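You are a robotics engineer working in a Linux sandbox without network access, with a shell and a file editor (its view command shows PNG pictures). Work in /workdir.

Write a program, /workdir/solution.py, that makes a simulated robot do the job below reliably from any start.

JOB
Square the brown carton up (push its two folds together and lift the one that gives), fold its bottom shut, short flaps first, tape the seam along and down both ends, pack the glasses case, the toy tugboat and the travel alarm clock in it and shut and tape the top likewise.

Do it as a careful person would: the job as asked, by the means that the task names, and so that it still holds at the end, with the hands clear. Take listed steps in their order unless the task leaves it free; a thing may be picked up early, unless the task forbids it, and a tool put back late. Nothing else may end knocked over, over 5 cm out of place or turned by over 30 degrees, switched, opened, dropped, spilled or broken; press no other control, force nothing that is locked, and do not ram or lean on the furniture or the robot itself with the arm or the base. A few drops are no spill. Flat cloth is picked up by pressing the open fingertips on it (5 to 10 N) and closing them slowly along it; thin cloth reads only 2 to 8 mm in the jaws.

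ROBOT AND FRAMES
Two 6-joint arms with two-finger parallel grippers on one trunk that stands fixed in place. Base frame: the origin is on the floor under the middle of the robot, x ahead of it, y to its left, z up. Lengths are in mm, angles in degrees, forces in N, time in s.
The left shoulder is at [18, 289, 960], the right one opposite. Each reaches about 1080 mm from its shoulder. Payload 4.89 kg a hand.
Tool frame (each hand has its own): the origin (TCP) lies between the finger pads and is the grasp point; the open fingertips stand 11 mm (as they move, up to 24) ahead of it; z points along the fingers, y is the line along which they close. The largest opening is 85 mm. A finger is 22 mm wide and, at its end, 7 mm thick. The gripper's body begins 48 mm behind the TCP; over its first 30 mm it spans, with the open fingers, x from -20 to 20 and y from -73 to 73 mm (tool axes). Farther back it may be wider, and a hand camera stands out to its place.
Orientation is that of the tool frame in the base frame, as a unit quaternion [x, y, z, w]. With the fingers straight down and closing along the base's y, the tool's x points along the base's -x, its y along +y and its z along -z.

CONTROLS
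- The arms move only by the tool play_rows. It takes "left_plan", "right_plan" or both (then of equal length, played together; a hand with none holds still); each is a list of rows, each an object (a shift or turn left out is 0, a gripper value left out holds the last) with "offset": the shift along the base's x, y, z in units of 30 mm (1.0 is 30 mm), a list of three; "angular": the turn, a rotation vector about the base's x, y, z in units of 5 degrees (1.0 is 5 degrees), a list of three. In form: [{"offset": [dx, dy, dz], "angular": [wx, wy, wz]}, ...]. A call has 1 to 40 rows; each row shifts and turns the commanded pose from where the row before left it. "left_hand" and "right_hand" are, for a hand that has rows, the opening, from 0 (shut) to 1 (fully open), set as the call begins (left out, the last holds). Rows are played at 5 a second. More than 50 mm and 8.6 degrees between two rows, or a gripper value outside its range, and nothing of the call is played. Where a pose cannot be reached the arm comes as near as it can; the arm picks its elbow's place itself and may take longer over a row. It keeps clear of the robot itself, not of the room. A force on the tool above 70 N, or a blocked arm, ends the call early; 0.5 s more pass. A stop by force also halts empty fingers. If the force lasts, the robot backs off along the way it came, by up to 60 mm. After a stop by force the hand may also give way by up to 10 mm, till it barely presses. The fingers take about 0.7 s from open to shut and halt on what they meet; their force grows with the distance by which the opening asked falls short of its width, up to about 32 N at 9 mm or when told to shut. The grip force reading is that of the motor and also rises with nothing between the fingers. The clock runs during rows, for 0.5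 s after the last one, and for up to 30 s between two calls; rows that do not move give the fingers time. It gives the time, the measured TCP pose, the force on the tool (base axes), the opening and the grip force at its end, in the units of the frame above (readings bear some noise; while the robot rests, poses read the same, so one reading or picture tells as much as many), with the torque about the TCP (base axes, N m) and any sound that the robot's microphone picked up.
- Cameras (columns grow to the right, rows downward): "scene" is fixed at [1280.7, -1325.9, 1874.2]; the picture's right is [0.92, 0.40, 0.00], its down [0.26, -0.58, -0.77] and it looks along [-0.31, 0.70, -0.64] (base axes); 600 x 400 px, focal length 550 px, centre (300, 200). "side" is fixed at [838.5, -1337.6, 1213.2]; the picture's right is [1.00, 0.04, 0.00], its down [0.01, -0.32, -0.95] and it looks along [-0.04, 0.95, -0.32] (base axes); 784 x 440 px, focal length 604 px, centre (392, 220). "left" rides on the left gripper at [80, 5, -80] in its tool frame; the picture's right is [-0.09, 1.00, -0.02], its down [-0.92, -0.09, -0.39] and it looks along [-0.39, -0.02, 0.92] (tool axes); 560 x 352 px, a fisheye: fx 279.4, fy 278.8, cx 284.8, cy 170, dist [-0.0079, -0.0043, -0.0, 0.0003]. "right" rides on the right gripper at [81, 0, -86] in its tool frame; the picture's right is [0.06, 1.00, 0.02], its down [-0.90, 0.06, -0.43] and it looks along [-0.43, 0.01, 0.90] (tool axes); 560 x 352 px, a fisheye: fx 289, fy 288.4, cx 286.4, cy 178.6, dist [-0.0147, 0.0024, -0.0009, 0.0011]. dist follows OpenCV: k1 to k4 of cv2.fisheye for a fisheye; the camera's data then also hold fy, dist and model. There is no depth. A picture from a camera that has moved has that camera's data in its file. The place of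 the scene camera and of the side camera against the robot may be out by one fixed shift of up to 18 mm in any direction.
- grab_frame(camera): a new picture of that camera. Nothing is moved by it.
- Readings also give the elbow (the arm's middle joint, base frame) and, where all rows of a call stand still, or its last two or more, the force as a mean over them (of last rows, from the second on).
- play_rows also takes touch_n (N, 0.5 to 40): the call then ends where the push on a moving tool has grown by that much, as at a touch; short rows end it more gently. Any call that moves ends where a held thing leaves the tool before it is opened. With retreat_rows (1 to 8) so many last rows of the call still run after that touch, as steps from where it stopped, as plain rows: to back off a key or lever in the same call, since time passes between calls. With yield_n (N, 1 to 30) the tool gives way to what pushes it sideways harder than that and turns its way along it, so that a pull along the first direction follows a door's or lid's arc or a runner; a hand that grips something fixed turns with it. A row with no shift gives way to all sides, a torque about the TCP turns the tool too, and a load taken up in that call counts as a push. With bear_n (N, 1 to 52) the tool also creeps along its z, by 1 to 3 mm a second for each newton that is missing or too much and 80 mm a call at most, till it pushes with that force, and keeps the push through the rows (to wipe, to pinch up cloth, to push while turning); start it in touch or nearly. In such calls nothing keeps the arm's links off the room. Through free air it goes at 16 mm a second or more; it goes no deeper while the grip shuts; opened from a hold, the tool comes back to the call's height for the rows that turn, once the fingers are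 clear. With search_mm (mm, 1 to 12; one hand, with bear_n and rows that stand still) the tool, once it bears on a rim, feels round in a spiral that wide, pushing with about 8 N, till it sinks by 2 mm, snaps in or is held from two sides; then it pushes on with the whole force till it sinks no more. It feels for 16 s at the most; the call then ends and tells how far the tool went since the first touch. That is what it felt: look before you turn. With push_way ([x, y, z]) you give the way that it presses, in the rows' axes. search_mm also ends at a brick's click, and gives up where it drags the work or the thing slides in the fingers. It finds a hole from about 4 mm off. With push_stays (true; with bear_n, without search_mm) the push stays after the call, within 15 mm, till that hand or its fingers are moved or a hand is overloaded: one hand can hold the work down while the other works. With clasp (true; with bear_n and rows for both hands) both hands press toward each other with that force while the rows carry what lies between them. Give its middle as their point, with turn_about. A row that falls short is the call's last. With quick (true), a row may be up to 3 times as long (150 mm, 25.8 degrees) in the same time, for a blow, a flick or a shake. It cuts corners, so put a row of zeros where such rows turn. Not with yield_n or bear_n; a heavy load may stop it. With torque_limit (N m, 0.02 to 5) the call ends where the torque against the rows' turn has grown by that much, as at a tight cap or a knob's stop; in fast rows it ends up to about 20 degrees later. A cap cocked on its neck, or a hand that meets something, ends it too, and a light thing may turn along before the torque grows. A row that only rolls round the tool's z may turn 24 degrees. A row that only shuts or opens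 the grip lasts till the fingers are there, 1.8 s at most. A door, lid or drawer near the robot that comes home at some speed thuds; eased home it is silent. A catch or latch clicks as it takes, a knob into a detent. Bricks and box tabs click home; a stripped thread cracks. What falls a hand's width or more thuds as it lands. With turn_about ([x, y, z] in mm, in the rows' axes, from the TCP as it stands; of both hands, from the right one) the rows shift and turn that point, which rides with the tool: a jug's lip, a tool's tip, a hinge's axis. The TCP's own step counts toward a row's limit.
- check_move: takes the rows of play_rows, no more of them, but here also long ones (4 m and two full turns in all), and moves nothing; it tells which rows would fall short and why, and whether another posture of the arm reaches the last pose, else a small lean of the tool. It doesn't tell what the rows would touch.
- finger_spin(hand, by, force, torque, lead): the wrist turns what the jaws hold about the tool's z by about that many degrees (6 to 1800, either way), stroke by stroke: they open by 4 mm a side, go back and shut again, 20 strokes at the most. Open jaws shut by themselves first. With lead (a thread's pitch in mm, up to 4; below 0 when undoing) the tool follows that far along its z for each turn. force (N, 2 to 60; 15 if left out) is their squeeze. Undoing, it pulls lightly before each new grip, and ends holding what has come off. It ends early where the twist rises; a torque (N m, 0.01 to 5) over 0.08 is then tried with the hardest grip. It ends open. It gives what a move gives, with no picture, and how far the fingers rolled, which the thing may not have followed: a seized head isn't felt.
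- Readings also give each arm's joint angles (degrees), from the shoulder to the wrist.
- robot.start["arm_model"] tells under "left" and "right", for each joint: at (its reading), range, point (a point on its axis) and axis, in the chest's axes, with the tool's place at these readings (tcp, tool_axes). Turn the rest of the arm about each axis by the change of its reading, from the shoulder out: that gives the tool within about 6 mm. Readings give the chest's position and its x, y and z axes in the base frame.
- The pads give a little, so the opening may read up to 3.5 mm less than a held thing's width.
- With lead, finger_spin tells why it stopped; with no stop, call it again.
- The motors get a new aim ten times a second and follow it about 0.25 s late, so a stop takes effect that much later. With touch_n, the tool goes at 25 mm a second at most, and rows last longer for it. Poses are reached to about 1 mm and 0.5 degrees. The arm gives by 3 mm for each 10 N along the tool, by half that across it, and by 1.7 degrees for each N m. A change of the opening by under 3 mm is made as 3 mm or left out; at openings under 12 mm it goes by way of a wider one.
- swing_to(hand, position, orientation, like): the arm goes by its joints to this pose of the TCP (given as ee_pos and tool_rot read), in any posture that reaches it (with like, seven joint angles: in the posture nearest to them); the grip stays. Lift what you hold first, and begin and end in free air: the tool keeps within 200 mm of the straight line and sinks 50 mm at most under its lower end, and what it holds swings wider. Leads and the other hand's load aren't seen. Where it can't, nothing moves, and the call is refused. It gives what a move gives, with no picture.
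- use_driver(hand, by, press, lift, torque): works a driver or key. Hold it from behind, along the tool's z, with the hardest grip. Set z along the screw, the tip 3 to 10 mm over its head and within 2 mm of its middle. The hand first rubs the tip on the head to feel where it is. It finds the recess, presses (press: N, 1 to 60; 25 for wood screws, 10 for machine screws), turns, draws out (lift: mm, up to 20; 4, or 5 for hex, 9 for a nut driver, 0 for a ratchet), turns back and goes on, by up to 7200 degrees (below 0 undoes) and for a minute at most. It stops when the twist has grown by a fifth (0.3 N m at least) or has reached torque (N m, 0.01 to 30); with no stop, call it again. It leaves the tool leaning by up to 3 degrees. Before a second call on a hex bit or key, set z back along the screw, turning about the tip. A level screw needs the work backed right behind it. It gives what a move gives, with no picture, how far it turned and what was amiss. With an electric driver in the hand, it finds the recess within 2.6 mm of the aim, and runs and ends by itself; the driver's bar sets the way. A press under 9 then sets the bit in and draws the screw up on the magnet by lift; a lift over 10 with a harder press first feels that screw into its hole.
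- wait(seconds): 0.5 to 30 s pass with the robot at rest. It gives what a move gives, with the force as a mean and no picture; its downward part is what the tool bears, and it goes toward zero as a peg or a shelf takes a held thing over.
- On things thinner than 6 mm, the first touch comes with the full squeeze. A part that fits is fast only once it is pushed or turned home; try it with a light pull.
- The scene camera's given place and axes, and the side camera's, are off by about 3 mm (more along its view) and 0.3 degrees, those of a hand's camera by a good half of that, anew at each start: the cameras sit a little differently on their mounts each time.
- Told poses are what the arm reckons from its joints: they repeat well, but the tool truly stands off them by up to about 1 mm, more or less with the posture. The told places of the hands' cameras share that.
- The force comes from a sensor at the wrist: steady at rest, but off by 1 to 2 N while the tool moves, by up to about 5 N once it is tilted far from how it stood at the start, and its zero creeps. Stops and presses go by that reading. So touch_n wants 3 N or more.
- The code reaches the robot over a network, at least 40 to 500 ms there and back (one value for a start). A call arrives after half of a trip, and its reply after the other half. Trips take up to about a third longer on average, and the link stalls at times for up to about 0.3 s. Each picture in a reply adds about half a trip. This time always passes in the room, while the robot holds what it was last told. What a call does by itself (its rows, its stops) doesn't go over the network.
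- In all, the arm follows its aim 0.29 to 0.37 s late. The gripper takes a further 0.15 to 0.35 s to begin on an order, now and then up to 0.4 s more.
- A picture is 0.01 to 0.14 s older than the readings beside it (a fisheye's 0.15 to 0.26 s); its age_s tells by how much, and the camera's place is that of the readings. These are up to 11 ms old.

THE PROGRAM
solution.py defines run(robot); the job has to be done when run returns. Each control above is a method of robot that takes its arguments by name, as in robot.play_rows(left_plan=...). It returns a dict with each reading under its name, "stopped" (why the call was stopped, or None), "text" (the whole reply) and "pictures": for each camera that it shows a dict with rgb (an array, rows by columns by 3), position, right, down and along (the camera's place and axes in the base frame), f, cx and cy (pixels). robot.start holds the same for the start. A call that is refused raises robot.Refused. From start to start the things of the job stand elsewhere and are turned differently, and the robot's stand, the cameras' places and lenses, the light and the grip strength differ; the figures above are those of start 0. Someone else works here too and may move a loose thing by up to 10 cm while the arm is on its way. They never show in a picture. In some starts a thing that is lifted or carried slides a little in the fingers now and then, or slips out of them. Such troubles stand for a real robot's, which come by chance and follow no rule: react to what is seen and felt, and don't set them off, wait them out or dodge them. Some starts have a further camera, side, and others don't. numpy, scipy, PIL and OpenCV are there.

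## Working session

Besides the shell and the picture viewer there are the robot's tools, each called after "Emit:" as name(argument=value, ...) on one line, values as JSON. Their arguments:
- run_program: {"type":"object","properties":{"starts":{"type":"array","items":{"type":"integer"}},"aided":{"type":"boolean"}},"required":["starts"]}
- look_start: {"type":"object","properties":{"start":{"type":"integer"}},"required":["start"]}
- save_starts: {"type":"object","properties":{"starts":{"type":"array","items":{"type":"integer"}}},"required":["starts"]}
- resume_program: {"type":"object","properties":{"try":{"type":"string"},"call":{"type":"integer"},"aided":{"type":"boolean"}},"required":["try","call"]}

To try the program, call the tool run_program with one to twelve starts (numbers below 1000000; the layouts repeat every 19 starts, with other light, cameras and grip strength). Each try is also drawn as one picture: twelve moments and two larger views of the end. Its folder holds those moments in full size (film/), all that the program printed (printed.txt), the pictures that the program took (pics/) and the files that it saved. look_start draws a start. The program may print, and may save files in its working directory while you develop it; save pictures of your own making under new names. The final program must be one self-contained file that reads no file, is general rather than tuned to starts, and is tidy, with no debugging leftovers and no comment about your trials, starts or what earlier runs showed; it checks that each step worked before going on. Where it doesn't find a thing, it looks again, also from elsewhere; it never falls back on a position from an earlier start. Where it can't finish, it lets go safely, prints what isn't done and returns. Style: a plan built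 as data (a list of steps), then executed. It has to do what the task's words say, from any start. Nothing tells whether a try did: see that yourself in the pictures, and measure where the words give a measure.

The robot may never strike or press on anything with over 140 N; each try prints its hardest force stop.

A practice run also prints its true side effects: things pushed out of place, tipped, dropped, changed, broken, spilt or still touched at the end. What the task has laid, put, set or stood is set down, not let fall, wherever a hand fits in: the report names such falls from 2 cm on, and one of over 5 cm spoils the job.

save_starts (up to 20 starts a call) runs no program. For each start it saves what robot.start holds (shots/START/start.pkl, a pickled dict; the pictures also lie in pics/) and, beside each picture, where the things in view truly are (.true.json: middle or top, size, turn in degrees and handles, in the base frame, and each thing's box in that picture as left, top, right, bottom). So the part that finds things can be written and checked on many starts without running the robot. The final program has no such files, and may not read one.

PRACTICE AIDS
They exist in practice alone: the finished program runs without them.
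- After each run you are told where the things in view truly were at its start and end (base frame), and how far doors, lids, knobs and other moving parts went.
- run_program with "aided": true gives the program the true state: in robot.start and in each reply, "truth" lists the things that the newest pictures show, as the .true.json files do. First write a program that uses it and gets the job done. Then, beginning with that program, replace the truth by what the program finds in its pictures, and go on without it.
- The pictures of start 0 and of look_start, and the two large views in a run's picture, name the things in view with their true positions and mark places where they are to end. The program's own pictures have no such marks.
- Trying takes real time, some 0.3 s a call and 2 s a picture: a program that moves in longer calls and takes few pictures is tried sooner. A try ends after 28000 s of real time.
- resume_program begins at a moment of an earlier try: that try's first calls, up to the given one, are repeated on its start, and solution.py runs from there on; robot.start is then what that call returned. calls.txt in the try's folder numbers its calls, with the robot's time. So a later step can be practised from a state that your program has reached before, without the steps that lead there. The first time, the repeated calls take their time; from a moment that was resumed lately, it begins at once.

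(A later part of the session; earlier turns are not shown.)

View /workdir/runs/077_start224/film.png

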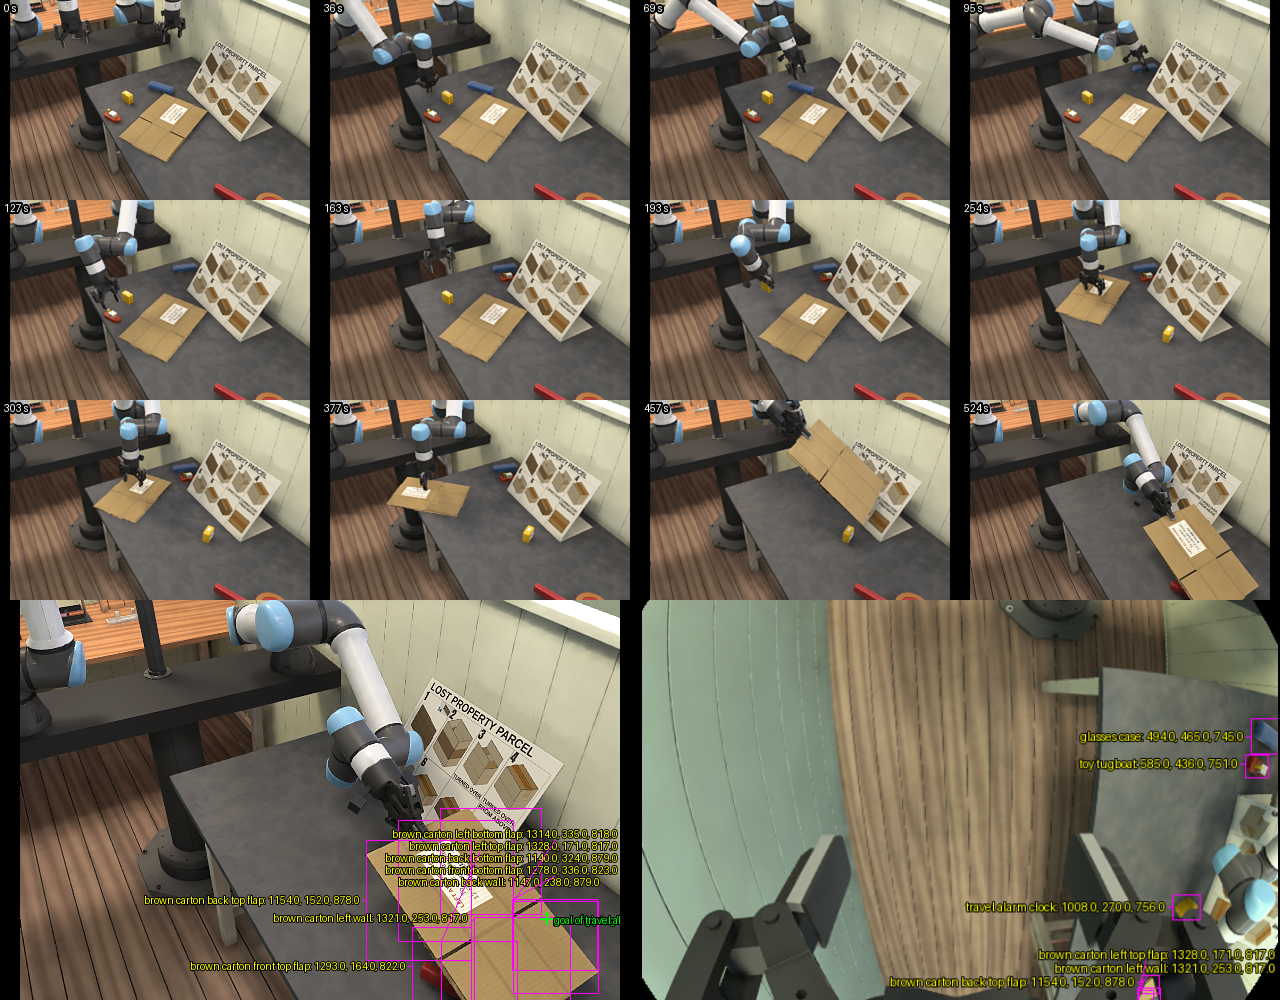

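```bash
cd /workdir && cat dev/x224.py && cat src/f_moves.py
```

```text
def run(robot):
    P=builtins.print; w=Packer(robot); h='left'; start=w.aim[h]
    def gun():
        t=truth(w,'side').get('red tape gun') or truth(w,'left').get('red tape gun') or truth(w,'scene').get('red tape gun')
        return (t.get('centre',t.get('middle')),t['yaw'],t.get('tilt')) if t else None
    w.shift({h:30*Z},step=6); w.wait(0.7); z=w.force(h); m0=np.array(w.reply['left_moment'])
    d=unit((-126,32,0))
    def line(tag):
        f=w.force(h)-z; P(tag,'back %.1f up %.1f M %.2f o %.1f'%(-f@d,f[2],np.linalg.norm(np.array(w.reply['left_moment'])-m0),w.opening(h)))
    P('tip',apply(start@inv(FOLD_GRIP),-185*X).round(),gun())
    w.play({h:start},step=5,rest=4); line('start')
    for k in range(5):
        w.shift({h:-5*Z},step=3,rest=4); line('down%d'%(5*k+5))
        if (w.force(h)-z)[2]>4.3: break
    robot.grab_frame(camera='left')
    for k in range(14):
        w.shift({h:5*d},step=3,rest=4); line('pull%d'%(5*k+5))
    P(gun()); robot.grab_frame(camera='left')


# ---------------------------------------------------------------- manoeuvres: lists of moves in a thing's frame

Move = collections.namedtuple('Move', 'kind ways options')
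LEG = 47


def move(kind, *moments, **options):
    """A move through moments, each of which gives poses by hand. `kind` names the method of Worker that makes it."""
    return Move(kind, {hand: [moment[hand] for moment in moments] for hand in (moments[0] if moments else ())}, options)


def within(place, moves):
    return [each._replace(ways={hand: [place @ pose for pose in way] for hand, way in each.ways.items()}) for each in moves]


def together(one, two):
    return [a._replace(ways={**a.ways, **b.ways}) for a, b in zip(one, two)]


def crown(shape):
    """The height of a thing over its origin."""
    return shape.bounds[2][1] if shape.tumble is None else shape.bodies[-1][:, 2].max()


def grip_on(shape, along, lean, camera):
    """A grip across a thing's y axis; the hand leans toward the thing's +x, and the camera is on that (+1) side or not."""
    point = (along, -16, 32) if shape is TAPE_GUN else (along, 0, max(31, crown(shape) - 16))
    return tool_at(point, leaning(X, lean), camera * X)


def using_grips(shape):
    """The hands and grips with which a thing can be put to its use."""
    if shape.name == GUN:
        return [('right', GUN_GRIP)]
    along, lean = {CASE: (-10, -10), BOAT: (0, -10), CLOCK: (0, 21)}[shape.name]
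    return [(hand, grip_on(shape, along * camera, lean * camera, camera)) for hand in HANDS for camera in (1, -1)]


def slipped(grip, x, y, sag):
    """Where the gun is, in the frame in which it was taken, after it has slid and sagged in the jaws."""
    return moved(turn_about(grip[:3, 3], Y, sag), (x, y, 0))


def made_up(grip, slide, sag):
    """The grip that puts the roller of a gun that has slipped where it belongs."""
    return turn_about(ROLLER, Y, 0.35 * sag) @ inv(slipped(grip, slide, 0, sag)) @ grip


def carrying_grips(shape):
    """The hands and grips with which a thing can be carried: plain ones, then those for tight corners."""
    spare, cameras = shape.bounds[0][1] - 32, (1, -1)
    plain, tight = [(0, 0, lean) for lean in (0, -25, 25)], [(90, 0, lean) for lean in (0, -30, 30)]
    if shape is TAPE_GUN:
        plain, tight = [(0, -60, lean) for lean in (0, -25, -50)], [(0, -60, 25)]
    elif shape is OVERTURNED_GUN:
        plain, tight = [(0, -33, lean) for lean in (0, -20, 20)], []
    elif shape.name == GUN:
        plain, tight, cameras = [(0, 0, lean) for lean in (0, 20, -12, 40)], [], [1]
    elif spare > 0:
        tight = [(0, side * spare / 2, side * lean) for side in (-1, 1) for lean in (20, 42)]
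    return [[(hand, turn(Z, yaw) @ grip_on(shape, along, lean, camera))
             for hand in HANDS for yaw, along, lean in kind for camera in cameras] for kind in (plain, tight)]


def grip_width(shape, grip):
    if shape.name == GUN:
        return 22 if grip[0, 3] < -45 else 56
    return np.ptp(shape.bounds, axis=1) @ np.abs(grip[:3, 1])


def holding(kind, shape, hand, grip):
    load = np.column_stack([apply(inv(grip), shape.balls[:, :3]), shape.balls[:, 3]])
    return move(kind, hand=hand, width=grip_width(shape, grip), load=load)


def scooping(hand, grip):
    """Moments in which a finger goes under a fold of the flat carton that juts over the table's edge, and raises it."""
    arc = [turn_about(-185 * X, Y, -angle) @ grip for angle in range(0, 19, 3)]
    arc = [frame(pose[:3, 3], arc[-1][:3, :3]) for pose in arc]
    return [{hand: pose} for pose in (moved(arc[0], (60, 0, 110)), moved(arc[0], 60 * X), *arc, moved(arc[-1], 75 * Z))]


def picking(shape, hand, grip):
    if shape is FLAT:
        over, beside, under, *arc, aloft = scooping(hand, grip)
        return [move('fly', over, opening=40),
                move('verify', name=CARTON, hands=[hand]),
                move('creep', beside, under),
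                move('glide', *arc, step=8),
                holding('take', shape, hand, grip),
                move('glide', aloft, step=8)]
    return [move('fly', {hand: moved(grip, (75 + shape.bounds[2][1] - crown(shape)) * Z)}, opening=grip_width(shape, grip) + 22),
            move('verify', name=shape.name, hands=[hand]),
            move('creep', {hand: grip}),
            move('verify', name=shape.name, hands=[hand]),
            holding('take', shape, hand, grip),
            move('glide', {hand: moved(grip, 75 * Z)})]


def putting(shape, hand, grip):
    if shape is FLAT:
        aloft, raised, *way_out = reversed(scooping(hand, grip))
        return [holding('hold', shape, hand, grip),
                move('fly', aloft),
                move('glide', raised, step=8),
                move('release', hand=hand, opening=40),
                move('glide', *way_out, step=8)]
    return [holding('hold', shape, hand, grip),
            move('fly', {hand: moved(grip, (120 if shape.name == GUN else 75) * Z)}),
            move('land', {hand: grip}),
            move('release', hand=hand, opening=grip_width(shape, grip) + 22),
            move('glide', {hand: moved(grip, 75 * Z)})]


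def borrowing(shape, hand, grip):
    return picking(shape, hand, grip) + putting(shape, hand, grip)


def tipped(degrees):
    return turn_about(28 * Y, X, -degrees)


def laying_flat(shape, hand, grip):
    """Sets the gun down on its rim, tips it as far as the hand can follow, and draws the fingers out from under it."""
    arc = [{hand: tipped(angle) @ grip} for angle in range(0, 69, 4)]
    clear = arc[-1][hand] @ frame(-95 * Z)
    return [*putting(shape, hand, grip)[:3],
            move('glide', *arc, step=8),
            move('release', hand=hand, opening=STROKE),
            move('glide', {hand: clear}, step=6),
            move('glide', {hand: moved(clear, 100 * Z)})]


def righting(hand, by_plate, by_handle):
    """The other hand takes the gun by its roll, turns it round as it hangs, and gives it back."""
    def passing(giver, grip, new_grip):
        return [holding('hold', TAPE_GUN, giver, grip),
                move('fly', {giver: grip}),
                move('fly', {OTHER[giver]: new_grip @ frame(-110 * Z)}, opening=STROKE),
                move('creep', {OTHER[giver]: new_grip}),
                holding('take', TAPE_GUN, OTHER[giver], new_grip),
                move('release', hand=giver, opening=STROKE),
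                move('glide', {giver: grip @ frame(-(220 if giver == hand else 110) * Z)})]

    sagged = turn_about(by_plate[:3, 3], Y, -9) @ by_plate
    return (within(ON_EDGE, passing(hand, FLIP @ sagged, ROLL_GRIP))
            + within(turn(Z, 180) @ ON_EDGE, passing(OTHER[hand], ROLL_GRIP, by_handle)))


def dragging(name, hand, touch, force, places, stiffness=3, **options):
    """Fingertips press on a thing's top and take it along over the table, through poses given in its own frame."""
    pressed = moved(touch, -1.2 * force / stiffness * Z)
    return [move('fly', {hand: moved(touch @ frame(-30 * Z), 35 * Z)}, **options),
            move('verify', name=name, hands=[hand]),
            move('feel', {hand: moved(touch, 5 * Z)}, {hand: pressed}, force=force, stiffness=stiffness),
            move('glide', *[{hand: place @ pressed} for place in places], step=8),
            move('glide', {hand: places[-1] @ moved(touch, 60 * Z)})]


def fingering(name, hand, touch, pull):
    return dragging(name, hand, touch, 19 if name == GUN else 5, [pull], opening=0)


def raking(name, hand, touch, pull):
    """The far end of the glasses case, held on edge, stands in for a fingertip."""
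    return [holding('hold', GLASSES_CASE, hand, RAKE_GRIP)] + dragging(name, hand, touch, 8, [pull])


def paddling(name, hand, touch, pull):
    """The far fold of the flat carton reaches farther still."""
    return [holding('hold', FLAT, hand, FOLD_GRIP)] + dragging(name, hand, touch, 2.6, [pull], 0.4)


def purchases(means, shape, home, pull):
    """The points of its top by which an arm that comes from `home` can draw a thing along `pull` without tipping it."""
    if shape is not TAPE_GUN:
        return [crown(shape) * Z]
    hub, handle_end = np.array([38, 10, 56]), np.array([-138, -16, 47])
    if means in RAKES:
        return [hub - beyond * pull for beyond in ((25, 20, 15) if means is raking else (35, 28))]
    return [handle_end, hub + 10 * home, hub + 20 * home]


def squaring(lifter):
    """Pushes the flat carton's folds together, raises the one at +x and bends the walls well past square."""
    def hold(push, lean=0):
        return tool_at((push - 185, 0, 1 + 22 * sin(lean)), leaning(-X, lean), -X, (-11, 0, 21))

    def lift(angle, push=0):
        lean, up = np.interp(angle, [40, 90], [0, -15]), np.interp(angle, [10, 50], [7.7, 20])
        radius, up = (np.interp(angle, [108, 125], [130, 112]), 0) if angle > 90 - lean else (150, up)
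        point = (35 + radius * cos(angle) + 3.5 * sin(angle) - push, 0,
                 3.5 + radius * sin(angle) - 3.5 * cos(angle) * min(1, angle / 40))
        return tool_at(point, leaning(X, lean), X, (-11, 0, 21 - up))

    def both(angle, push, z=0):
        return {holder: moved(hold(push, np.interp(angle, [20, 80], [0, 35])), z * Z),
                lifter: moved(lift(angle, push * (angle <= 20)), z * Z)}

    holder = OTHER[lifter]
    rise = [(3, 8), (4, 8), (6, 8), (8, 7.2), (10, 5.6), (13, 4), (16, 2.8), (20, 1.6)] + [(a, 2) for a in range(25, 111, 5)]
    return [move('fly', both(2, -14, 60), opening=51),
            move('verify', name=CARTON, hands=HANDS),
            move('glide', both(2, -14), step=10),
            move('feel', both(2, 2), both(2, 8), force=40, stiffness=6.6),
            move('glide', *[both(*each) for each in rise]),
            move('glide', {holder: moved(hold(-30, 35), 3 * Z)}, {holder: moved(hold(-60, 30), 100 * Z)},
                 {holder: moved(hold(-60, 10), 170 * Z)}),
            move('bear', *[{lifter: lift(angle)} for angle in range(115, 146, 5)], force=12),
            move('dwell', seconds=4),
            move('glide', *[{lifter: lift(angle)} for angle in range(125, 64, -10)], {lifter: moved(lift(65), (45, 0, 60))})]


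def turning(hand, before, after, degrees, lean, bias, goal=np.eye(4)):
    """One hand's share in clasping the carton by its ends and rolling it over, its middle from height `before` to `after`."""
    def clasp(place, height, share, gap):
        pose = tool_at(out * (HALF_LENGTH + gap), leaning(out, lean), camera * Z, (11 * camera, 0, 21))
        return {hand: place @ frame(height * Z) @ turn(X, bias + (share - 0.5) * degrees) @ pose}

    start, aloft = np.eye(4), 168 if degrees else before + 20
    out, camera = MIRROR[hand] * X, 1 if lean > 42 else -1
    return [move('fly', clasp(start, before + 30, 0, 50), opening=51),
            move('verify', name=CARTON, hands=HANDS),
            move('glide', clasp(start, before, 0, 40)),
            move('feel', clasp(start, before, 0, 1), clasp(start, before, 0, -4), force=12, stiffness=3.5, step=7),
            move('glide', clasp(start, aloft, 0, -4),
                 *[clasp(place, aloft, (k + 1) / 15, -4) for k, place in enumerate(between(start, goal, 15))]),
            move('glide', clasp(goal, after + 1, 1, -4), step=10),
            move('glide', clasp(goal, after + 1, 1, 15), step=5),
            move('glide', clasp(goal, after + 30, 1, 35))]


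def folding_short(middle):
    """Bends both short flaps far in, so that they stay nearly shut."""
    def on_flaps(angle, off=0, up=0):
        poses = {}
        for hand, side in MIRROR.items():
            out = side * X
            point = out * 112 + Z * (middle + 44 + up) + leaning(-out, angle) * 55 + leaning(out, 90 - angle) * (2 + off)
            poses[hand] = tool_at(point, leaning(out, 20), out, (np.interp(angle, [40, 100], [-11, 11]), 0, 24.5))
        return poses

    return [move('fly', on_flaps(0, 25, 60), opening=0),
            move('verify', name=CARTON, hands=HANDS),
            move('glide', on_flaps(0, 25), *[on_flaps(angle) for angle in np.linspace(0, 124, 14)], step=12),
            move('dwell', seconds=5, bearing=dict.fromkeys(HANDS, 1)),
            move('glide', on_flaps(100), on_flaps(80), on_flaps(60), on_flaps(30, 0, 90))]


def folding_long(middle, hand, side):
    """Folds a long flap by bearing on its edge, which doesn't push the carton away."""
    def on_edge(angle, up=0):
        hinge = out * 76.75 + Z * (middle + 48 + 1.75 * sin(angle) + up)
        point = hinge + leaning(-out, angle) * np.interp(angle, [15, 35], [72, 76])
        contact = np.interp(angle, [20, 75], [-2, -5]), 0, 21
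        return {hand: tool_at(point, leaning(out, np.interp(angle, [30, 75], [15, 26])), out, contact)}

    out = side * Y
    return [move('fly', on_edge(0, 40), opening=51),
            move('glide', on_edge(0, 10)),
            move('creep', *[on_edge(angle) for angle in range(0, 76, 5)], force=25),
            move('dwell', seconds=5, bearing={hand: 2.5}),
            move('glide', on_edge(60, 3), on_edge(45, 3), on_edge(30, 3), on_edge(20, 70), on_edge(-25, 110))]


def folding_first(middle, hand, side):
    """Folds a long flap while the other hand keeps the short ones down."""
    weight = tool_at(Z * (middle + 44) - 41 * side * Y, leaning(-side * Y, 14), -side * Y, (11, 0, 11))
    down, up = {OTHER[hand]: weight}, {OTHER[hand]: moved(weight, (0, 10 * side, 115))}
    return [move('fly', up, opening=STROKE),
            move('creep', down, force=15),
            *folding_long(middle, hand, side),
            move('glide', up)]


def taping(middle, grip, along, lean, twist):
    """The left hand keeps the flaps down while the gun rolls up one end, along the seam and down the other end."""
    def gun(x, z, pitch):
        nose = X * cos(pitch) - Z * sin(pitch)
        return {'right': frame((x, 0, z), np.column_stack([nose, np.cross(Y, nose), Y])) @ frame(-ROLLER) @ grip}

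    def astride(z):
        return {'left': tool_at((70, 0, z), leaning(X, 24), X, (11, 0, 11))}

    def beside(z):
        camera = 1 if lean < 40 else -1
        return {'left': placed(along, -66, z, twist - 90) @ tool_at(0 * Z, leaning(X, lean), camera * X, (11 * camera, 0, 22.5))}

    return within(placed(0, 0, middle + HALF_HEIGHT, 180), [
        holding('hold', TAPE_GUN, 'right', grip),
        move('fly', astride(95), opening=STROKE),
        move('verify', name=CARTON, hands=['left']),
        move('feel', astride(40), astride(0), astride(-2), force=16, stiffness=3),
        move('fly', gun(-185, -30, 72)),
        move('gauge', hand='right', grip=grip),
        move('roll', gun(-140, -LEG, 72), *[gun(-126, z, 72) for z in np.linspace(-LEG, -7, 4)], force=5.6, stiffness=0.6),
        move('hear', sound='rip'),
        move('glide', gun(-129, -7, 75), gun(-129, 3, 85), gun(-124, 12, 92), gun(-114, 16, 100), step=5),
        move('roll', gun(-104, 17, 108), *[gun(x, 12, 108) for x in np.linspace(-104, -25, 4)], force=7.5, stiffness=2.3),
        move('glide', astride(50)),
        move('fly', beside(55), opening=40),
        move('feel', beside(4), beside(-3), force=14, stiffness=3),
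        move('roll', gun(-25, 14, 108), *[gun(x, 12, 108) for x in np.linspace(-25, 106, 5)], force=7.5, stiffness=2.3),
        move('glide', gun(106, 15, 112), gun(116, 16, 124), gun(126, 11, 134), gun(131, 1, 141), step=5),
        move('roll', gun(131, -8, 141), *[gun(126, z, 141) for z in np.linspace(-8, -LEG, 4)], force=5.6, stiffness=0.7),
        move('glide', gun(120, -LEG, 124), step=5),
        move('hear', sound='snap'),
        move('glide', gun(150, 8 - LEG, 124), gun(175, 10, 120)),
        move('glide', beside(60))])


def tapings(middle):
    """For planning: each way to tape, every move made once with the gun sitting true and once with it sagged."""
    grips = [made_up(GUN_GRIP, 0, sag) for sag in (0, 8)]
    return [list(itertools.chain(*zip(*[taping(middle, grip, *weight) for grip in grips]))) for weight in WEIGHTS]


def packing(shape, hand, grip):
    """Lowers a thing to its place on the carton's floor; the hand is tilted so that it fits between the flaps."""
    x, y, tilt = {CASE: (-15, -26, -18), BOAT: (-15, 26, 18), CLOCK: (91 - shape.bounds[0][1] / 2, 0, 0)}[shape.name]
    height = 8 + grip[2, 3] * cos(tilt) + grip_width(shape, grip) / 2 * abs(sin(tilt))
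    pose = frame((x, y, height)) @ turn(X, tilt) @ turn(Z, 180 * (grip[0, 0] > 0)) @ frame(axes=grip[:3, :3])
    return [holding('hold', shape, hand, grip),
            move('fly', {hand: moved(pose, 205 * Z)}),
            move('verify', name=CARTON, hands=[hand]),
            move('land', {hand: pose}),
            holding('hold', shape, hand, grip),
            move('release', hand=hand, opening=grip_width(shape, grip) + 8),
            move('glide', {hand: pose @ frame(-25 * Z)}, {hand: moved(pose, 205 * Z)}, step=12)]


GUN_GRIP = grip_on(TAPE_GUN, -54, -37, 1)
ROLL_GRIP = tool_at((28, 52, 30), Y, X)
ON_EDGE = frame((-28, 30, 60)) @ turn(X, 90)
RAKE_GRIP = tool_at((-54, 0, 26), leaning(X, -50), X)
FOLD_GRIP = tool_at((173, 0, 9), X, Y)
RAKES = {raking: GLASSES_CASE, paddling: FLAT}

# The variants among which the roomiest is chosen.
CLASPS = list(itertools.product((55, 45, 65, 28, 36), (0, 15, -15, 30)))
WEIGHTS = [(0, 30, 20), (0, 50, 20), (50, 55, 0)]
SLANTS = {fingering: [tool_at(0 * Z, leaning(X, lean), Z) @ turn(Z, roll) @ frame((9, -roll / 4, -22))
                      for lean in range(21, 72, 3) for roll in (0, -20, 20)],
          raking: [turn(Y, pitch) @ turn(X, -roll * side) @ frame((-66, -24 * side, 12 * cos(roll) - 16)) @ RAKE_GRIP
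                   for roll in (78, 65) for pitch in range(28, 15, -3) for side in (-1, 1)],
          paddling: [turn(Y, -24) @ frame(185 * X) @ FOLD_GRIP]}
FOLDS = list(itertools.product(HANDS, (1, -1)))
```

```bash
cd /workdir && sed -n 1,420p src/i_steps.py
```

```text
# ---------------------------------------------------------------- laying out the work

LOOSE = (CARTON,) + GOODS
LYING, UPENDED, UPRIGHT = 77.0, HALF_HEIGHT + FLAP, HALF_HEIGHT
AREA = 75.0
TRIES = 8


def squared_at(flat):
    """The frame of the squared carton, with its x toward the right hand, and the roll that brings its bottom up."""
    reverse = lifter_at(flat) == 'left'
    return flat @ placed(-75, 0, 0, 180 * reverse), 90 if reverse else -90


def lifter_at(flat):
    return 'right' if flat[1, 0] < 0 else 'left'


def ground(place, moves, shape):
    """The part of the table that a manoeuvre on the carton needs for itself, as a box."""
    points = [block(*shape.bounds)]
    for _, moment in postures(place[None], moves):
        for hand, posture in moment.items():
            (centres,), radii = part(arm_balls(hand, *posture), MOVING)
            local = apply(inv(place), centres)
            low = local[:, 2] - radii < AREA
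            points += [local[low] + side * radii[low, None] for side in (-1, 1)]
    return box_around(place, card(*points).bounds)


class Planner(Worker):
    """Chooses where on the table the work is done, and brings the things to where the arms can handle them."""

    def __init__(self, robot):
        super().__init__(robot)
        self.work_spot = self.flat_spot = self.held = None
        self.reserved = {}
        self.quarter = self.side = 0

    def spots(self, bounds, pitch, yaws, margin):
        """Frames all over the table in which a thing lies well within its edges."""
        grid = apply(self.top, block(*[np.arange(-h, h, pitch) for h in HALF_TABLE], [0]))
        grid = grid[np.linalg.norm(grid[:, :2], axis=1) < 1150]
        places = np.array([frame(point) for point in grid])[:, None] @ np.array([turn(Z, yaw) for yaw in yaws])
        places = places.reshape(-1, 4, 4)
        return places[self.on_table(spread(places, block(*bounds))).min(-1) > margin]

    def strain(self, places, needs, skip, extra=()):
        """For each frame, how cramped the arms are by a list of needs, each met by any of its variants."""
        strain = np.zeros(len(places))
        for variants, body in needs:
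            kept = np.isfinite(strain)
            room = np.max([self.room(places[kept], moves, skip, body, extra) for moves in variants], 0)
            strain[kept] += np.where(room > 0, np.exp(-room / 8), np.inf)
        return strain

    def clearance(self, name, places, boxes):
        """How far a thing in each of these frames is from all the boxes."""
        balls = self.shapes[name].balls
        return np.min([box_gap((spread(places, balls[:, :3]), balls[:, 3]), box) for box in boxes], 0)

    def choose_spots(self):
        tall = standing(UPENDED)
        turns = [([turning(hand, *heights, -90, *clasp) for clasp in CLASPS], tall)
                 for hand in HANDS for heights in ((UPENDED, LYING), (LYING, UPRIGHT))]
        needs = [need for middle in (UPENDED, UPRIGHT) for need in (
            ([folding_short(middle)], standing(middle)),
            (tapings(middle), standing(middle, 90, 90)),
            ([folding_first(middle, *fold) for fold in FOLDS], standing(middle)),
            *[([folding_long(middle, hand, side) for hand in HANDS], standing(middle)) for side in (1, -1)])]
        packs = [([packing(self.shapes[name], *hold) for hold in using_grips(self.shapes[name])[::2]], None) for name in GOODS]
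        places = self.spots(tall.bounds, 20, range(-70, -15, 5), 45)
        places = places[np.linalg.norm(places[:, :2, 3] - (600, 0), axis=1) < 200]
        strain = self.strain(places, needs + turns + packs, LOOSE) + np.exp((100 - self.on_table(places[:, :3, 3])) / 30)
        if not np.isfinite(strain).any():
            raise Trouble('no spot of the table suits both arms')
        self.work_spot = places[np.argmin(strain)]
        print('  work', self.work_spot[:3, 3].round(), round(yaw_of(self.work_spot)), round(strain.min(), 2))  # DEBUG
        manoeuvres = [self.best(self.work_spot, variants, LOOSE, body) for variants, body in needs + turns]
        self.reserved['rolling'] = [box_around(self.work_spot, lying(UPENDED, UPENDED).bounds)]
        self.reserved['working'] = [ground(self.work_spot, moves, lying(0, 0)) for moves in manoeuvres]
        self.choose_flat_spot()
        if not self.can_lift(GUN, self.places[GUN][None], [GUN, *LOOSE])[0]:
            with contextlib.suppress(OutOfReach):
                self.reserved['sliding'].append(box_around(self.drawing(GUN, [GUN, *LOOSE])[-1], TAPE_GUN.bounds))

    def choose_flat_spot(self):
        """Finds a spot for squaring the carton to which it can be slid, and reserves that and the way there."""
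        start, places = self.places[CARTON], self.spots(FLAT.bounds, 30, [*range(-160, -10, 10), *range(20, 170, 10)], -20)
        places = places[np.linalg.norm(places[:, :2, 3] - self.work_spot[:2, 3], axis=1) < 250]
        cost = np.array([distance(start, place)[1] / 300 + distance(squared_at(place)[0], self.work_spot)[0] / 600
                         for place in places])
        for hand in HANDS:
            own = np.array([lifter_at(place) == hand for place in places])
            cost[own] += self.strain(places[own], [([squaring(hand)], None)], LOOSE)
        for k in np.argsort(cost)[:np.isfinite(cost).sum()]:
            way = self.slideway(start, places[k], self.boxes(LOOSE))
            try:
                self.clasp_for(squared_at(places[k])[0], LYING, UPENDED, squared_at(places[k])[1], LOOSE, 10)
                self.slide_for(way, LOOSE)
            except Trouble:
                continue
            self.flat_spot = places[k]
            print('  flat', self.flat_spot[:3, 3].round(), round(yaw_of(self.flat_spot)), round(cost[k], 2))  # DEBUG
            self.reserved['squaring'] = [ground(places[k], squaring(lifter_at(places[k])), FLAT)]
            self.reserved['sliding'] = [box_around(place, [*(FLAT.bounds[:2] + (-15, 15)), (0, AREA)]) for place in way[1:]]
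            return
        raise Trouble('the carton cannot be brought to where both arms reach it')

    def slideway(self, start, goal, boxes):
        """Poses through which the flat carton slides from start to goal past the boxes, or None.

        A short way is bowed, because the carton turns with the fingers only while it slides.
        """
        share, bow = np.linspace(0, 1, 11), max(0, 50 - distance(start, goal)[0] / 2)
        for late, aside in itertools.product((1, 2, 4), (X, -X, Y, -Y) if bow else [X]):
            way = np.array([moved(start, (goal - start)[:3, 3] * (1 - (1 - t) ** late) + bow * sin(180 * t) * aside)
                            @ turn(Z, yaw_of(inv(start) @ goal) * t ** late) for t in share])
            clear = self.clearance(CARTON, way, boxes)
            if np.all(clear >= np.minimum(clear[0] - 4 + 40 * share, 15)):
                return list(way)
        return None

    def slide_for(self, way, skip):
        if way is None:
            raise Trouble('something is in the way of the carton')
        backed = [x for x in (0, -80, 80) if self.on_table(spread(np.array(way), x * X[None])).min() > 35]
        touches = [placed(x, 0, 7, yaw) @ tool_at(0 * Z, leaning(X, lean), X, (11 * (lean > 0), 0, 11))
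                   for lean in (0, 30) for x in backed for yaw in range(0, 360, 90)]
        return self.best(way[0], [dragging(CARTON, hand, touch, 7, [inv(way[0]) @ place for place in way[1:]], opening=STROKE)
                                  for touch in touches for hand in HANDS], skip)

    def slide_toward(self, goals):
        """Slides the flat carton to the first of these places that it can be slid to."""
        for goal in goals:
            try:
                moves = self.slide_for(self.slideway(self.places[CARTON], goal, self.boxes([CARTON])), [CARTON])
            except Trouble:
                continue
            self.perform(self.places[CARTON], moves)
            self.note(CARTON, goal)
            return
        raise Trouble('there is no room to slide the carton')

    def offer_fold(self, hand):
        """Sees to it that a fold of the flat carton juts over the table's edge, so that a hand can pinch it."""
        need, slab = ([picking(FLAT, hand, FOLD_GRIP)], None), (moved(self.top, -100 * Z), np.append(HALF_TABLE, 100))
        places = self.spots(((-185, 0), (-40, 40), (0, 0)), 20, range(0, 360, 5), 45)
        places = places[self.on_table((places @ FOLD_GRIP)[:, :3, 3]) < -30]
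        strain = self.strain(places, [need], [CARTON], [slab])
        for _ in range(5):
            if np.isfinite(self.strain(self.locate(CARTON)[None], [need], [CARTON], [slab])):
                return
            self.slide_toward(places[np.argsort(strain)[:np.isfinite(strain).sum()]])
        raise Trouble('the carton does not slide')

    def clasp_for(self, place, before, after, degrees, skip, least=0):
        goal = inv(place) @ self.work_spot
        return together(*[self.best(place, [turning(hand, before, after, degrees, *clasp, goal) for clasp in CLASPS],
                                    skip, None, least) for hand in HANDS])

    def awkwardness(self, name, places, grips):
        shape, gone = self.shapes[name], GOODS[:GOODS.index(name)] if name in GOODS else ()
        carton = box_around(self.work_spot, (closed(UPENDED) if name == GUN else standing(UPRIGHT)).bounds + (-15, 15))
        return self.strain(places, [([borrowing(shape, *hold) for hold in grips(shape)], None)], [name, *gone], [carton])

    def can_lift(self, name, places, skip):
        shape = self.shapes[name]
        return np.max([self.room(places, picking(shape, *hold), skip) for hold in carrying_grips(shape)[0]], 0) > 0

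    def is_handy(self, name, grips=using_grips, limit=0.5):
        """Whether a thing lies out of the way of the work, and so that it can be taken as its use requires."""
        place, reserved = self.places[name][None], sum(self.reserved.values(), [])
        aside = place[0, 2, 3] < self.table + 1 and self.clearance(name, place, reserved)[0] > 5
        return aside and self.awkwardness(name, place, grips)[0] < limit

    def neighbourliness(self, name, places):
        """How far a thing in each of these frames keeps from the other things, and from the hands that are to take them."""
        gaps, box = [self.clearance(name, places, self.boxes([name])) - 13], box_around(np.eye(4), self.shapes[name].bounds)
        for other in set(self.others(name)) & {GUN, *GOODS}:
            shape, place = self.shapes[other], self.places[other]
            _, grip = max(using_grips(shape), key=lambda hold: self.room(place[None], picking(shape, *hold), [name, other])[0])
            balls = hand_balls(grip_width(shape, grip) + 22)
            gaps.append(box_gap((spread(inv(places) @ place @ grip, balls[:, :3]), balls[:, 3]), box))
        return np.min(gaps, 0)

    def park(self, name, grips=using_grips):
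        """Carries a thing to a handy place. Returns False if no hand can do so from where it lies."""
        start, shape = self.places[name], self.shapes[name]
        places = self.spots(np.maximum(shape.bounds, -110), 30, range(0, 360, 15), 25)
        clear = np.minimum(self.clearance(name, places, sum(self.reserved.values(), [])), self.neighbourliness(name, places)) - 12
        places, clear = places[clear > 0], clear[clear > 0]
        cost = self.awkwardness(name, places, grips) + 0.5 * np.exp(-clear / 20) + np.exp(-self.on_table(places[:, :3, 3]) / 60)
        cost += [distance(start, place)[0] / 1000 + distance(start, place)[1] / 1000 for place in places]
        places, cost, options = places[np.argsort(cost)[:400]], np.sort(cost)[:400], []
        for holds in carrying_grips(shape):
            for hand, grip in [] if options else holds:
                room = self.room(start[None], picking(shape, hand, grip), [name])[0]
                if room > 0 and len(places):
                    total = cost + 2 * np.exp(-room / 8) + self.strain(places, [([putting(shape, hand, grip)], None)], [name])
                    options += [(total.min(), hand, grip, places[np.argmin(total)])] * int(np.isfinite(total).any())
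        if not options:
            return False
        _, hand, grip, place = min(options, key=lambda option: option[0])
        print('  park', name, hand, place[:3, 3].round(), round(yaw_of(place)), round(_, 2))  # DEBUG
        self.pick(name, hand, grip)
        self.put(name, hand, grip, place)
        return True

    def pick(self, name, hand, grip):
        self.held = name, hand, grip
        self.perform(self.places[name], picking(self.shapes[name], hand, grip))
        del self.things[name]

    def put(self, name, hand, grip, place):
        self.perform(place, putting(self.shapes[name], hand, grip))
        self.note(name, place)
        self.held = None

    def pulls(self, name, hand, skip):
        """The shifts that best bring a thing nearer to a hand and into the open, in the thing's own frame."""
        place, balls = self.places[name], self.shapes[name].balls[:, :3]
        shifts = np.array([(*point, 0) for length in (130, 70) for point in circle(0, 0, length)])
        ways = np.array([[place @ frame(share * shift) for shift in shifts] for share in (0, 0.15, 0.5, 1)])
        clear, ends = self.clearance(name, ways, self.boxes(skip)), ways[-1, :, :3, 3]
        cost = np.linalg.norm(ends - shoulder(hand), axis=1).clip(min=850) - 0.3 * clear[-1].clip(max=100)
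        cost -= 60 * self.can_lift(name, ways[-1], skip) + 0.5 * self.on_table(spread(ways[-1], balls)).min(-1).clip(max=0)
        free = (clear.min(0) > min(clear[0, 0] - 3, 20)) & (self.on_table(ends) > 55)
        return [frame(shifts[k]) for k in np.argsort(cost) if free[k]][:4]

    def drawing(self, name, skip):
        """The means, hand and moves by which a thing is drawn, by its top, to where it is easier to take; and that place."""
        place, shape = self.places[name], self.shapes[name]
        hands = sorted(HANDS, key=lambda each: np.linalg.norm(shoulder(each) - place[:3, 3]))
        for means, hand in itertools.product(SLANTS, hands):
            rake = RAKES.get(means)
            if rake and (shape is not TAPE_GUN or rake.name not in self.things or self.shapes[rake.name] is not rake):
                continue
            home = unit(apply(inv(place), shoulder(hand)) * (1, 1, 0))
            slants = np.concatenate([np.array([turn(Z, yaw) for yaw in range(0, 360, 3)]) @ slant for slant in SLANTS[means]])
            for pull in self.pulls(name, hand, skip):
                for point in purchases(means, shape, home, unit(pull[:3, 3])):
                    touches = moved(slants, point)
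                    room = self.room(place @ touches, [move('fly', {hand: np.eye(4)}, opening=0)], skip)
                    touches = touches[np.argsort(-room, kind='stable')[:min(25, np.sum(room > 0))]]
                    if self.on_table(apply(place, [point, apply(pull, point)])).min() > 20:
                        with contextlib.suppress(Trouble):
                            moves = self.best(place, [means(name, hand, touch, pull) for touch in touches], skip)
                            return means, hand, moves, place @ pull
        raise OutOfReach('the %s lies out of reach' % name)

    @contextlib.contextmanager
    def keeping_free(self, name, place):
        """Reserves, for a while, the room around a place of a thing."""
        self.reserved[name] = [box_around(place, np.add(self.shapes[name].bounds, (-70, 70)))]
        try:
            yield
        finally:
            del self.reserved[name]

    def draw(self, name):
        means, hand, moves, goal = self.drawing(name, [name])
        print('  draw', name, means.__name__, hand, 'by (%.0f,%.0f) to %.0f' % (*(goal - self.places[name])[:2, 3], np.linalg.norm((goal[:3, 3] - shoulder(hand))[:2])))  # DEBUG
        if means is raking:
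            with self.keeping_free(name, goal):
                holds = self.fetch(CASE, lambda _: [(hand, turn(Z, yaw) @ RAKE_GRIP) for yaw in (0, 180)])
            self.pick(CASE, *holds[0])
        elif means is paddling:
            self.offer_fold(hand)
            self.pick(CARTON, hand, FOLD_GRIP)
        self.perform(self.places[name], moves)
        self.note(name, goal)
        if self.held:
            self.put(*self.held, self.places[self.held[0]])

    def make_room(self, name):
        """Takes away one of the goods that lie close to a thing. Returns False if there is none that can be."""
        place = self.places[name]
        near = [other for other in self.others(name) if other in GOODS and self.clearance(name, place, [self.things[other]]) < 45]
        for other in near:
            self.locate(other)
        with self.keeping_free(name, place):
            return any(map(self.park, near))

    def roomiest(self, places, moves, skip):
        room = self.room(places, moves, skip)
        if room.max(initial=0) <= 0:
            raise Trouble('the arms have no room for this')
        return places[np.argmax(room)]

    def turn_gun_over(self):
        """Rights a gun that has fallen on its roll. Returns False if no hand can take it where it lies."""
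        place, on_edge = self.places[GUN], ON_EDGE @ ROLL_GRIP
        for hand, by_plate in carrying_grips(OVERTURNED_GUN)[0]:
            by_handle = frame(GUN_GRIP[:3, 3], by_plate[:3, :3])
            if self.room(place[None], picking(OVERTURNED_GUN, hand, by_plate) + putting(TAPE_GUN, hand, by_handle), [GUN])[0] > 0:
                break
        else:
            return False
        moves = righting(hand, by_plate, by_handle)
        spots = self.spots(np.clip(TAPE_GUN.bounds, -80, 80), 50, range(0, 360, 15), 0)
        free = spots[self.clearance(GUN, spots, self.boxes([GUN])) > 10]
        aloft = self.roomiest(np.concatenate([moved(spots, height * Z) for height in (220, 280, 340, 400)]), moves, [GUN])
        refuge = self.roomiest(free, putting(TAPE_GUN, OTHER[hand], on_edge), [GUN])
        print('  aloft', aloft[:3, 3].round(), round(yaw_of(aloft)), self.room(aloft[None], moves, [GUN]))  # DEBUG
        self.pick(GUN, hand, by_plate)
        try:
            self.perform(aloft, moves)
        finally:
            if len(self.load[OTHER[hand]]):
                self.held, self.places[GUN] = (GUN, OTHER[hand], on_edge), refuge
        self.held, self.shapes[GUN] = (GUN, hand, by_handle), TAPE_GUN
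        self.put(GUN, hand, by_handle, place)
        return True

    def lay_gun_flat(self):
        """Rights a gun that has fallen on its rim. Returns False if no hand can take it where it stands."""
        place, shape, drawn_along = self.places[GUN], self.shapes[GUN], moved(tipped(90), 40 * Y)
        spots = self.spots((np.clip(shape.bounds[0], -110, 110), (-40, 180), (0, 0)), 40, range(0, 360, 15), 20)
        free = spots[self.clearance(GUN, np.array([spots, spots @ drawn_along]), self.boxes([GUN])).min(0) > 20]
        for hand, grip in carrying_grips(shape)[0]:
            moves = laying_flat(shape, hand, grip)
            if self.room(place[None], picking(shape, hand, grip), [GUN])[0] > 0 and np.any(self.room(free, moves, [GUN]) > 0):
                spot = self.roomiest(free, moves, [GUN])
                print('  lay flat', hand, spot[:3, 3].round(), round(yaw_of(spot)), self.room(spot[None], moves, [GUN]))  # DEBUG
                self.pick(GUN, hand, grip)
                self.perform(spot, moves)
                self.note(GUN, spot @ drawn_along @ shape.tumble, TAPE_GUN)
                self.held = None
                return True
        return False

    def fetch(self, name, grips=using_grips):
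        """Sees to it that a thing lies handy. Returns the hands and grips that can take it for its use."""
        for limit in np.linspace(0.5, 1.5, 10):
            place, shape = self.locate(name), self.shapes[name]
            if name == GUN and shape is not TAPE_GUN:
                carried = self.turn_gun_over() if shape is OVERTURNED_GUN else self.lay_gun_flat()
            elif self.is_handy(name, grips, limit):
                rooms = [self.room(place[None], borrowing(shape, *hold), [name])[0] for hold in grips(shape)]
                return [hold for hold, room in zip(grips(shape), rooms) if room >= min(4, max(rooms))]
            else:
                carried = self.park(name, grips)
            if not carried and not self.make_room(name):
                self.draw(name)
        raise Trouble('the %s cannot be taken' % name)


# ---------------------------------------------------------------- the steps of the job

class Packer(Planner):
    """Each step ends with a check and raises Trouble if it fails; it can then be taken again."""

    def survey(self):
        if self.top is None:
            self.shift(dict.fromkeys(HANDS, 80 * Z))
        shots = self.overview()
        self.table = table_level(shots)
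        self.find_table(shots)
        self.feel_table(self.bare_spot(shots))
        missing = set(self.find_table(shots)) - {LEAFLET}
        if missing:
            raise Trouble('not found: ' + ', '.join(sorted(missing)))
        self.forms[GUN] += FALLEN_GUNS

    def clear_spots(self):
        for name in GOODS:
            if not self.is_handy(name):
                self.fetch(name)

    def is_on_flat_spot(self, slack):
        length, angle = distance(self.places[CARTON], self.flat_spot)
        return length < 15 * slack and angle < 4 * slack

    def slide_carton(self):
        for slack in (1, 1, 1, 1.5, 2):
            self.locate(CARTON)
            if self.is_on_flat_spot(slack):
                self.reserved.pop('sliding', None)
                return
            self.slide_toward([self.flat_spot])
        raise Trouble('the carton does not slide')

    def fetch_gun(self):
        """A gun that is out of reach stops the job only once the tape is needed."""
        with contextlib.suppress(OutOfReach):
            self.fetch(GUN)

    def reshape(self, moves, place, shape):
        """Makes a manoeuvre on the carton, and looks whether that left it in the new shape."""
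        self.forms[CARTON] = [shape, self.shapes[CARTON]]
        self.perform(self.places[CARTON], moves)
        self.note(CARTON, place, max(self.forms[CARTON], key=lambda form: form.bounds[2, 1]))
        self.locate(CARTON)
        if self.shapes[CARTON] is not shape:
            raise Trouble('the carton has not taken its new shape')
        self.forms[CARTON] = [shape]

    def square(self, shape):
        if self.shapes[CARTON] is FLAT:
            if not self.is_on_flat_spot(1.5) and self.slideway(self.places[CARTON], self.flat_spot, self.boxes([CARTON])):
                self.slide_carton()
            flat = self.places[CARTON]
            place, self.quarter = squared_at(flat)
            self.reshape(self.best(flat, [squaring(lifter_at(flat))], [CARTON]), place, shape)

    def carry_back(self, middle):
        self.reshape(self.clasp_for(self.places[CARTON], middle, middle, 0, [CARTON]), self.work_spot, self.shapes[CARTON])

    def roll_over(self, before, after, shape):
        """If the carton has strayed to where it cannot be rolled, it is first carried back."""
        def rolling():
            return self.clasp_for(self.places[CARTON], before, after, self.quarter if after == UPENDED else -90, [CARTON])

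        if self.shapes[CARTON] is not shape:
            try:
                moves = rolling()
            except Trouble:
```

```bash
cd /workdir && cat src/h_worker.py && ls runs/077_start224/pics && cat dev/r3.py && cat mk.sh
```

```text
# ---------------------------------------------------------------- judging and making manoeuvres

AMPLE = 25.0


def postures(places, moves):
    """Runs through a manoeuvre in many frames at once; yields hand, joints, riding spheres and whether it flew there."""
    opening, load = dict.fromkeys(HANDS, STROKE), dict.fromkeys(HANDS, NOTHING)
    for kind, ways, options in moves:
        for hand in [options['hand']] if 'hand' in options else ways:
            opening[hand] = options.get('opening', options.get('width', opening[hand]))
            load[hand] = NOTHING if kind == 'release' else options.get('load', load[hand])
        for moment in list(zip(*ways.values()))[::-3][::-1]:
            yield kind == 'fly', {hand: (joints_for(hand, places @ pose), np.vstack([hand_balls(opening[hand]), load[hand]]))
                                  for hand, pose in zip(ways, moment)}


def reach_room(places, moves):
    """For each frame, the degrees left to the joints' limits all through a manoeuvre."""
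    room, last = np.full(len(places), AMPLE), {}
    for flown, moment in postures(places, moves):
        for hand, (q, _) in moment.items():
            jump = 0 if flown else np.nan_to_num(np.abs(q - last[hand]).max(-1))
            room, last[hand] = np.min([room, joint_room(q), 100 - jump + 0 * room], 0), q
    return room


class Worker(Bench):
    """Makes manoeuvres. Each kind of move is a method that takes the hands' ways in the base frame."""

    def __init__(self, robot):
        super().__init__(robot)
        self.offset, self.slip, self.zero = {}, {}, self.forces()

    def room(self, places, moves, skip, body=None, extra=()):
        """For each frame, the least room (mm or degrees) that the arms have in a manoeuvre around `body`."""
        room = reach_room(places, moves)
        kept, balls = room > 0, {}
        for _, moment in postures(places[kept], moves) if kept.any() else ():
            balls.update({hand: arm_balls(hand, *posture) for hand, posture in moment.items()})
            gaps = [room[kept]] + ([link_gap(*balls.values())] if len(balls) == 2 else [])
            for hand in moment:
                centres, radii = part(balls[hand], LINKS)
                gaps += [own_gap(balls[hand]), (centres[..., 2] - radii).min(-1) - self.table]
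                gaps += [box_gap(part(balls[hand], MOVING), box) for box in [*self.boxes(skip), *extra]]
                if body:
                    local = (centres - places[kept, None, :3, 3]) @ places[kept, :3, :3]
                    gaps.append(box_gap((local, radii), box_around(np.eye(4), body.bounds)))
            room[kept] = np.min(gaps, 0)
        return room

    def best(self, place, variants, skip, body=None, least=0):
        """The first variant of a manoeuvre that has ample room in one frame, or else the one with most room."""
        chosen = None
        for moves in variants:
            room = self.room(place[None], moves, skip, body)[0] if least < AMPLE else least
            if room > least:
                chosen, least = moves, room
        if chosen is None:
            raise Trouble('the arms have no room for this')
        return chosen

    def perform(self, place, moves):
        moves = within(place, moves)
        first = next(hand for each in moves for hand in each.ways)
        self.make_way(first, [pose for each in moves for pose in each.ways.get(first, [])])
        self.sounds, self.offset, self.slip = [], dict.fromkeys(HANDS, 0 * Z), dict.fromkeys(HANDS, np.eye(4))
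        for kind, ways, options in moves:
            if kind == 'fly':
                self.offset.update(dict.fromkeys(ways, 0 * Z))
            ways = {hand: [moved(pose @ self.slip[hand], self.offset[hand]) for pose in way] for hand, way in ways.items()}
            getattr(self, kind)(ways, **options)
            trace(self, place, kind, ways)  # DEBUG

    def fly(self, ways, opening=None):
        for hand, (pose,) in ways.items():
            self.travel(hand, pose, opening)
        self.wait(0.5)
        self.zero.update({hand: self.force(hand) for hand in ways})

    def glide(self, ways, step=20):
        self.play(ways, step, rest=3)

    def feel(self, ways, force, stiffness, step=10):
        """Goes toward the last pose as far as it takes to push with that force; later poses are shifted alike."""
        zero = self.forces()
        self.glide({hand: way[:-1] for hand, way in ways.items()}, step)
        self.press({hand: unit((way[-1] - way[-2])[:3, 3]) for hand, way in ways.items()}, force, stiffness, zero)
        for hand, way in ways.items():
            self.offset[hand] = self.offset[hand] + (self.aim[hand] - way[-1])[:3, 3]

    def roll(self, ways, force, stiffness):
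        """Comes down on a surface from the first pose, and keeps pressing on it through the others."""
        (hand, (clear, *way)), = ways.items()
        self.glide({hand: [clear]}, 8)
        zero, toward, depth = self.forces(), unit((way[0] - clear)[:3, 3]), 0
        for pose in way:
            self.glide({hand: [moved(pose, depth * toward)]}, 7)
            self.press({hand: toward}, force, stiffness, zero)
            depth = (self.aim[hand] - pose)[:3, 3] @ toward
        self.offset[hand] = self.offset[hand] + (depth - force / stiffness) * toward

    def creep(self, ways, force=6):
        if self.play(ways, 5, rest=3, touch_n=force):
            raise Trouble('something is in the way of the %s hand' % ' or the '.join(ways))

    def bear(self, ways, force):
        self.play(ways, 2.5, rest=3, touch_n=force)

    def land(self, ways):
        (hand, (pose,)), = ways.items()
        touched = self.play({hand: moved(pose, 15 * Z)}, 5, touch_n=10) or self.play({hand: moved(pose, -15 * Z)}, 1.2, touch_n=4)
        if not touched or distance(self.aim[hand], pose)[0] > 35:
            raise Trouble('the %s hand cannot set its load down' % hand)

    def dwell(self, _, seconds, bearing=None):
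        self.wait(seconds)
        for hand, force in (bearing or {}).items():
            if np.linalg.norm(self.force(hand) - self.zero[hand]) < force:
                raise Trouble('the %s hand has missed its flap' % hand)

    def hear(self, _, sound):
        if sound not in ' '.join(self.sounds):
            raise Trouble('the tape was not heard to ' + sound)

    def take(self, _, hand, width, load):
        self.grip(hand, 0)
        self.hold(_, hand, width, load)

    def hold(self, _, hand, width, load):
        if not 0.6 * width < self.opening(hand) < width + 8:
            raise Trouble('the %s hand does not hold what it should' % hand)
        self.load[hand] = load

    def gauge(self, _, hand, grip):
        """Sees from its hub how far the gun has slid and sagged in the jaws; later poses make up for that."""
        gun = self.pose(hand) @ inv(grip)
        sight = Sight((self.shot(hand)[0], (NOTHING[:, :3], NOTHING[:, 3])), gun @ frame((30, 5, 55)), (55, 55), 0.7)
        sight.colour -= math.log(255)
        found = fit([sight], 'red', [HUB], [(0, 0, sag) for sag in (0, 8, 16)], lambda *slip: gun @ slipped(grip, *slip))
        change = inv(gun) @ found.pose
        x, sag = (change @ grip - grip)[0, 3], math.degrees(math.asin(change[0, 2]))
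        print('  gauge %.1f %.1f q%.2f' % (x, sag, found.quality))  # DEBUG
        if found.quality < 0.4 or abs(x) > 20 or abs(sag) > 16:
            raise Trouble('the tape gun sits askew in the hand')
        self.slip[hand] = inv(grip) @ made_up(grip, x, sag)

    def release(self, _, hand, opening):
        self.load[hand] = NOTHING
        self.grip(hand, opening)

    def verify(self, _, name, hands):
        """Makes sure, from where the hands hover, that a thing still is where it was seen."""
        sights = [self.sight(self.shot(hand), self.others(name)) for hand in hands if hand in self.sighted]
        shape = self.shapes[name]
        misfit = doubt(sights, shape.tint, [apply(self.places[name], body) for body in shape.bodies]) if sights else 0
        print('  verify %s %.2f' % (name, misfit))  # DEBUG
        if misfit > self.doubts.get(name, 0.15) + 0.2:
            self.doubts[name] = misfit
            raise Trouble('the %s has moved' % name)
199_side.json
199_side.png
204_left.json
204_left.png
220_side.json
220_side.png
221_left.json
221_left.png
222_scene.json
222_scene.png
223_left.json
223_left.png
def run(robot): dev_run(robot,0,5)
#!/bin/bash
# mk.sh dev/x.py ... : core + given files -> solution.py
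cd /workdir; cat src/[a-z]_*.py dev/dbg.py "$@" > solution.py
```

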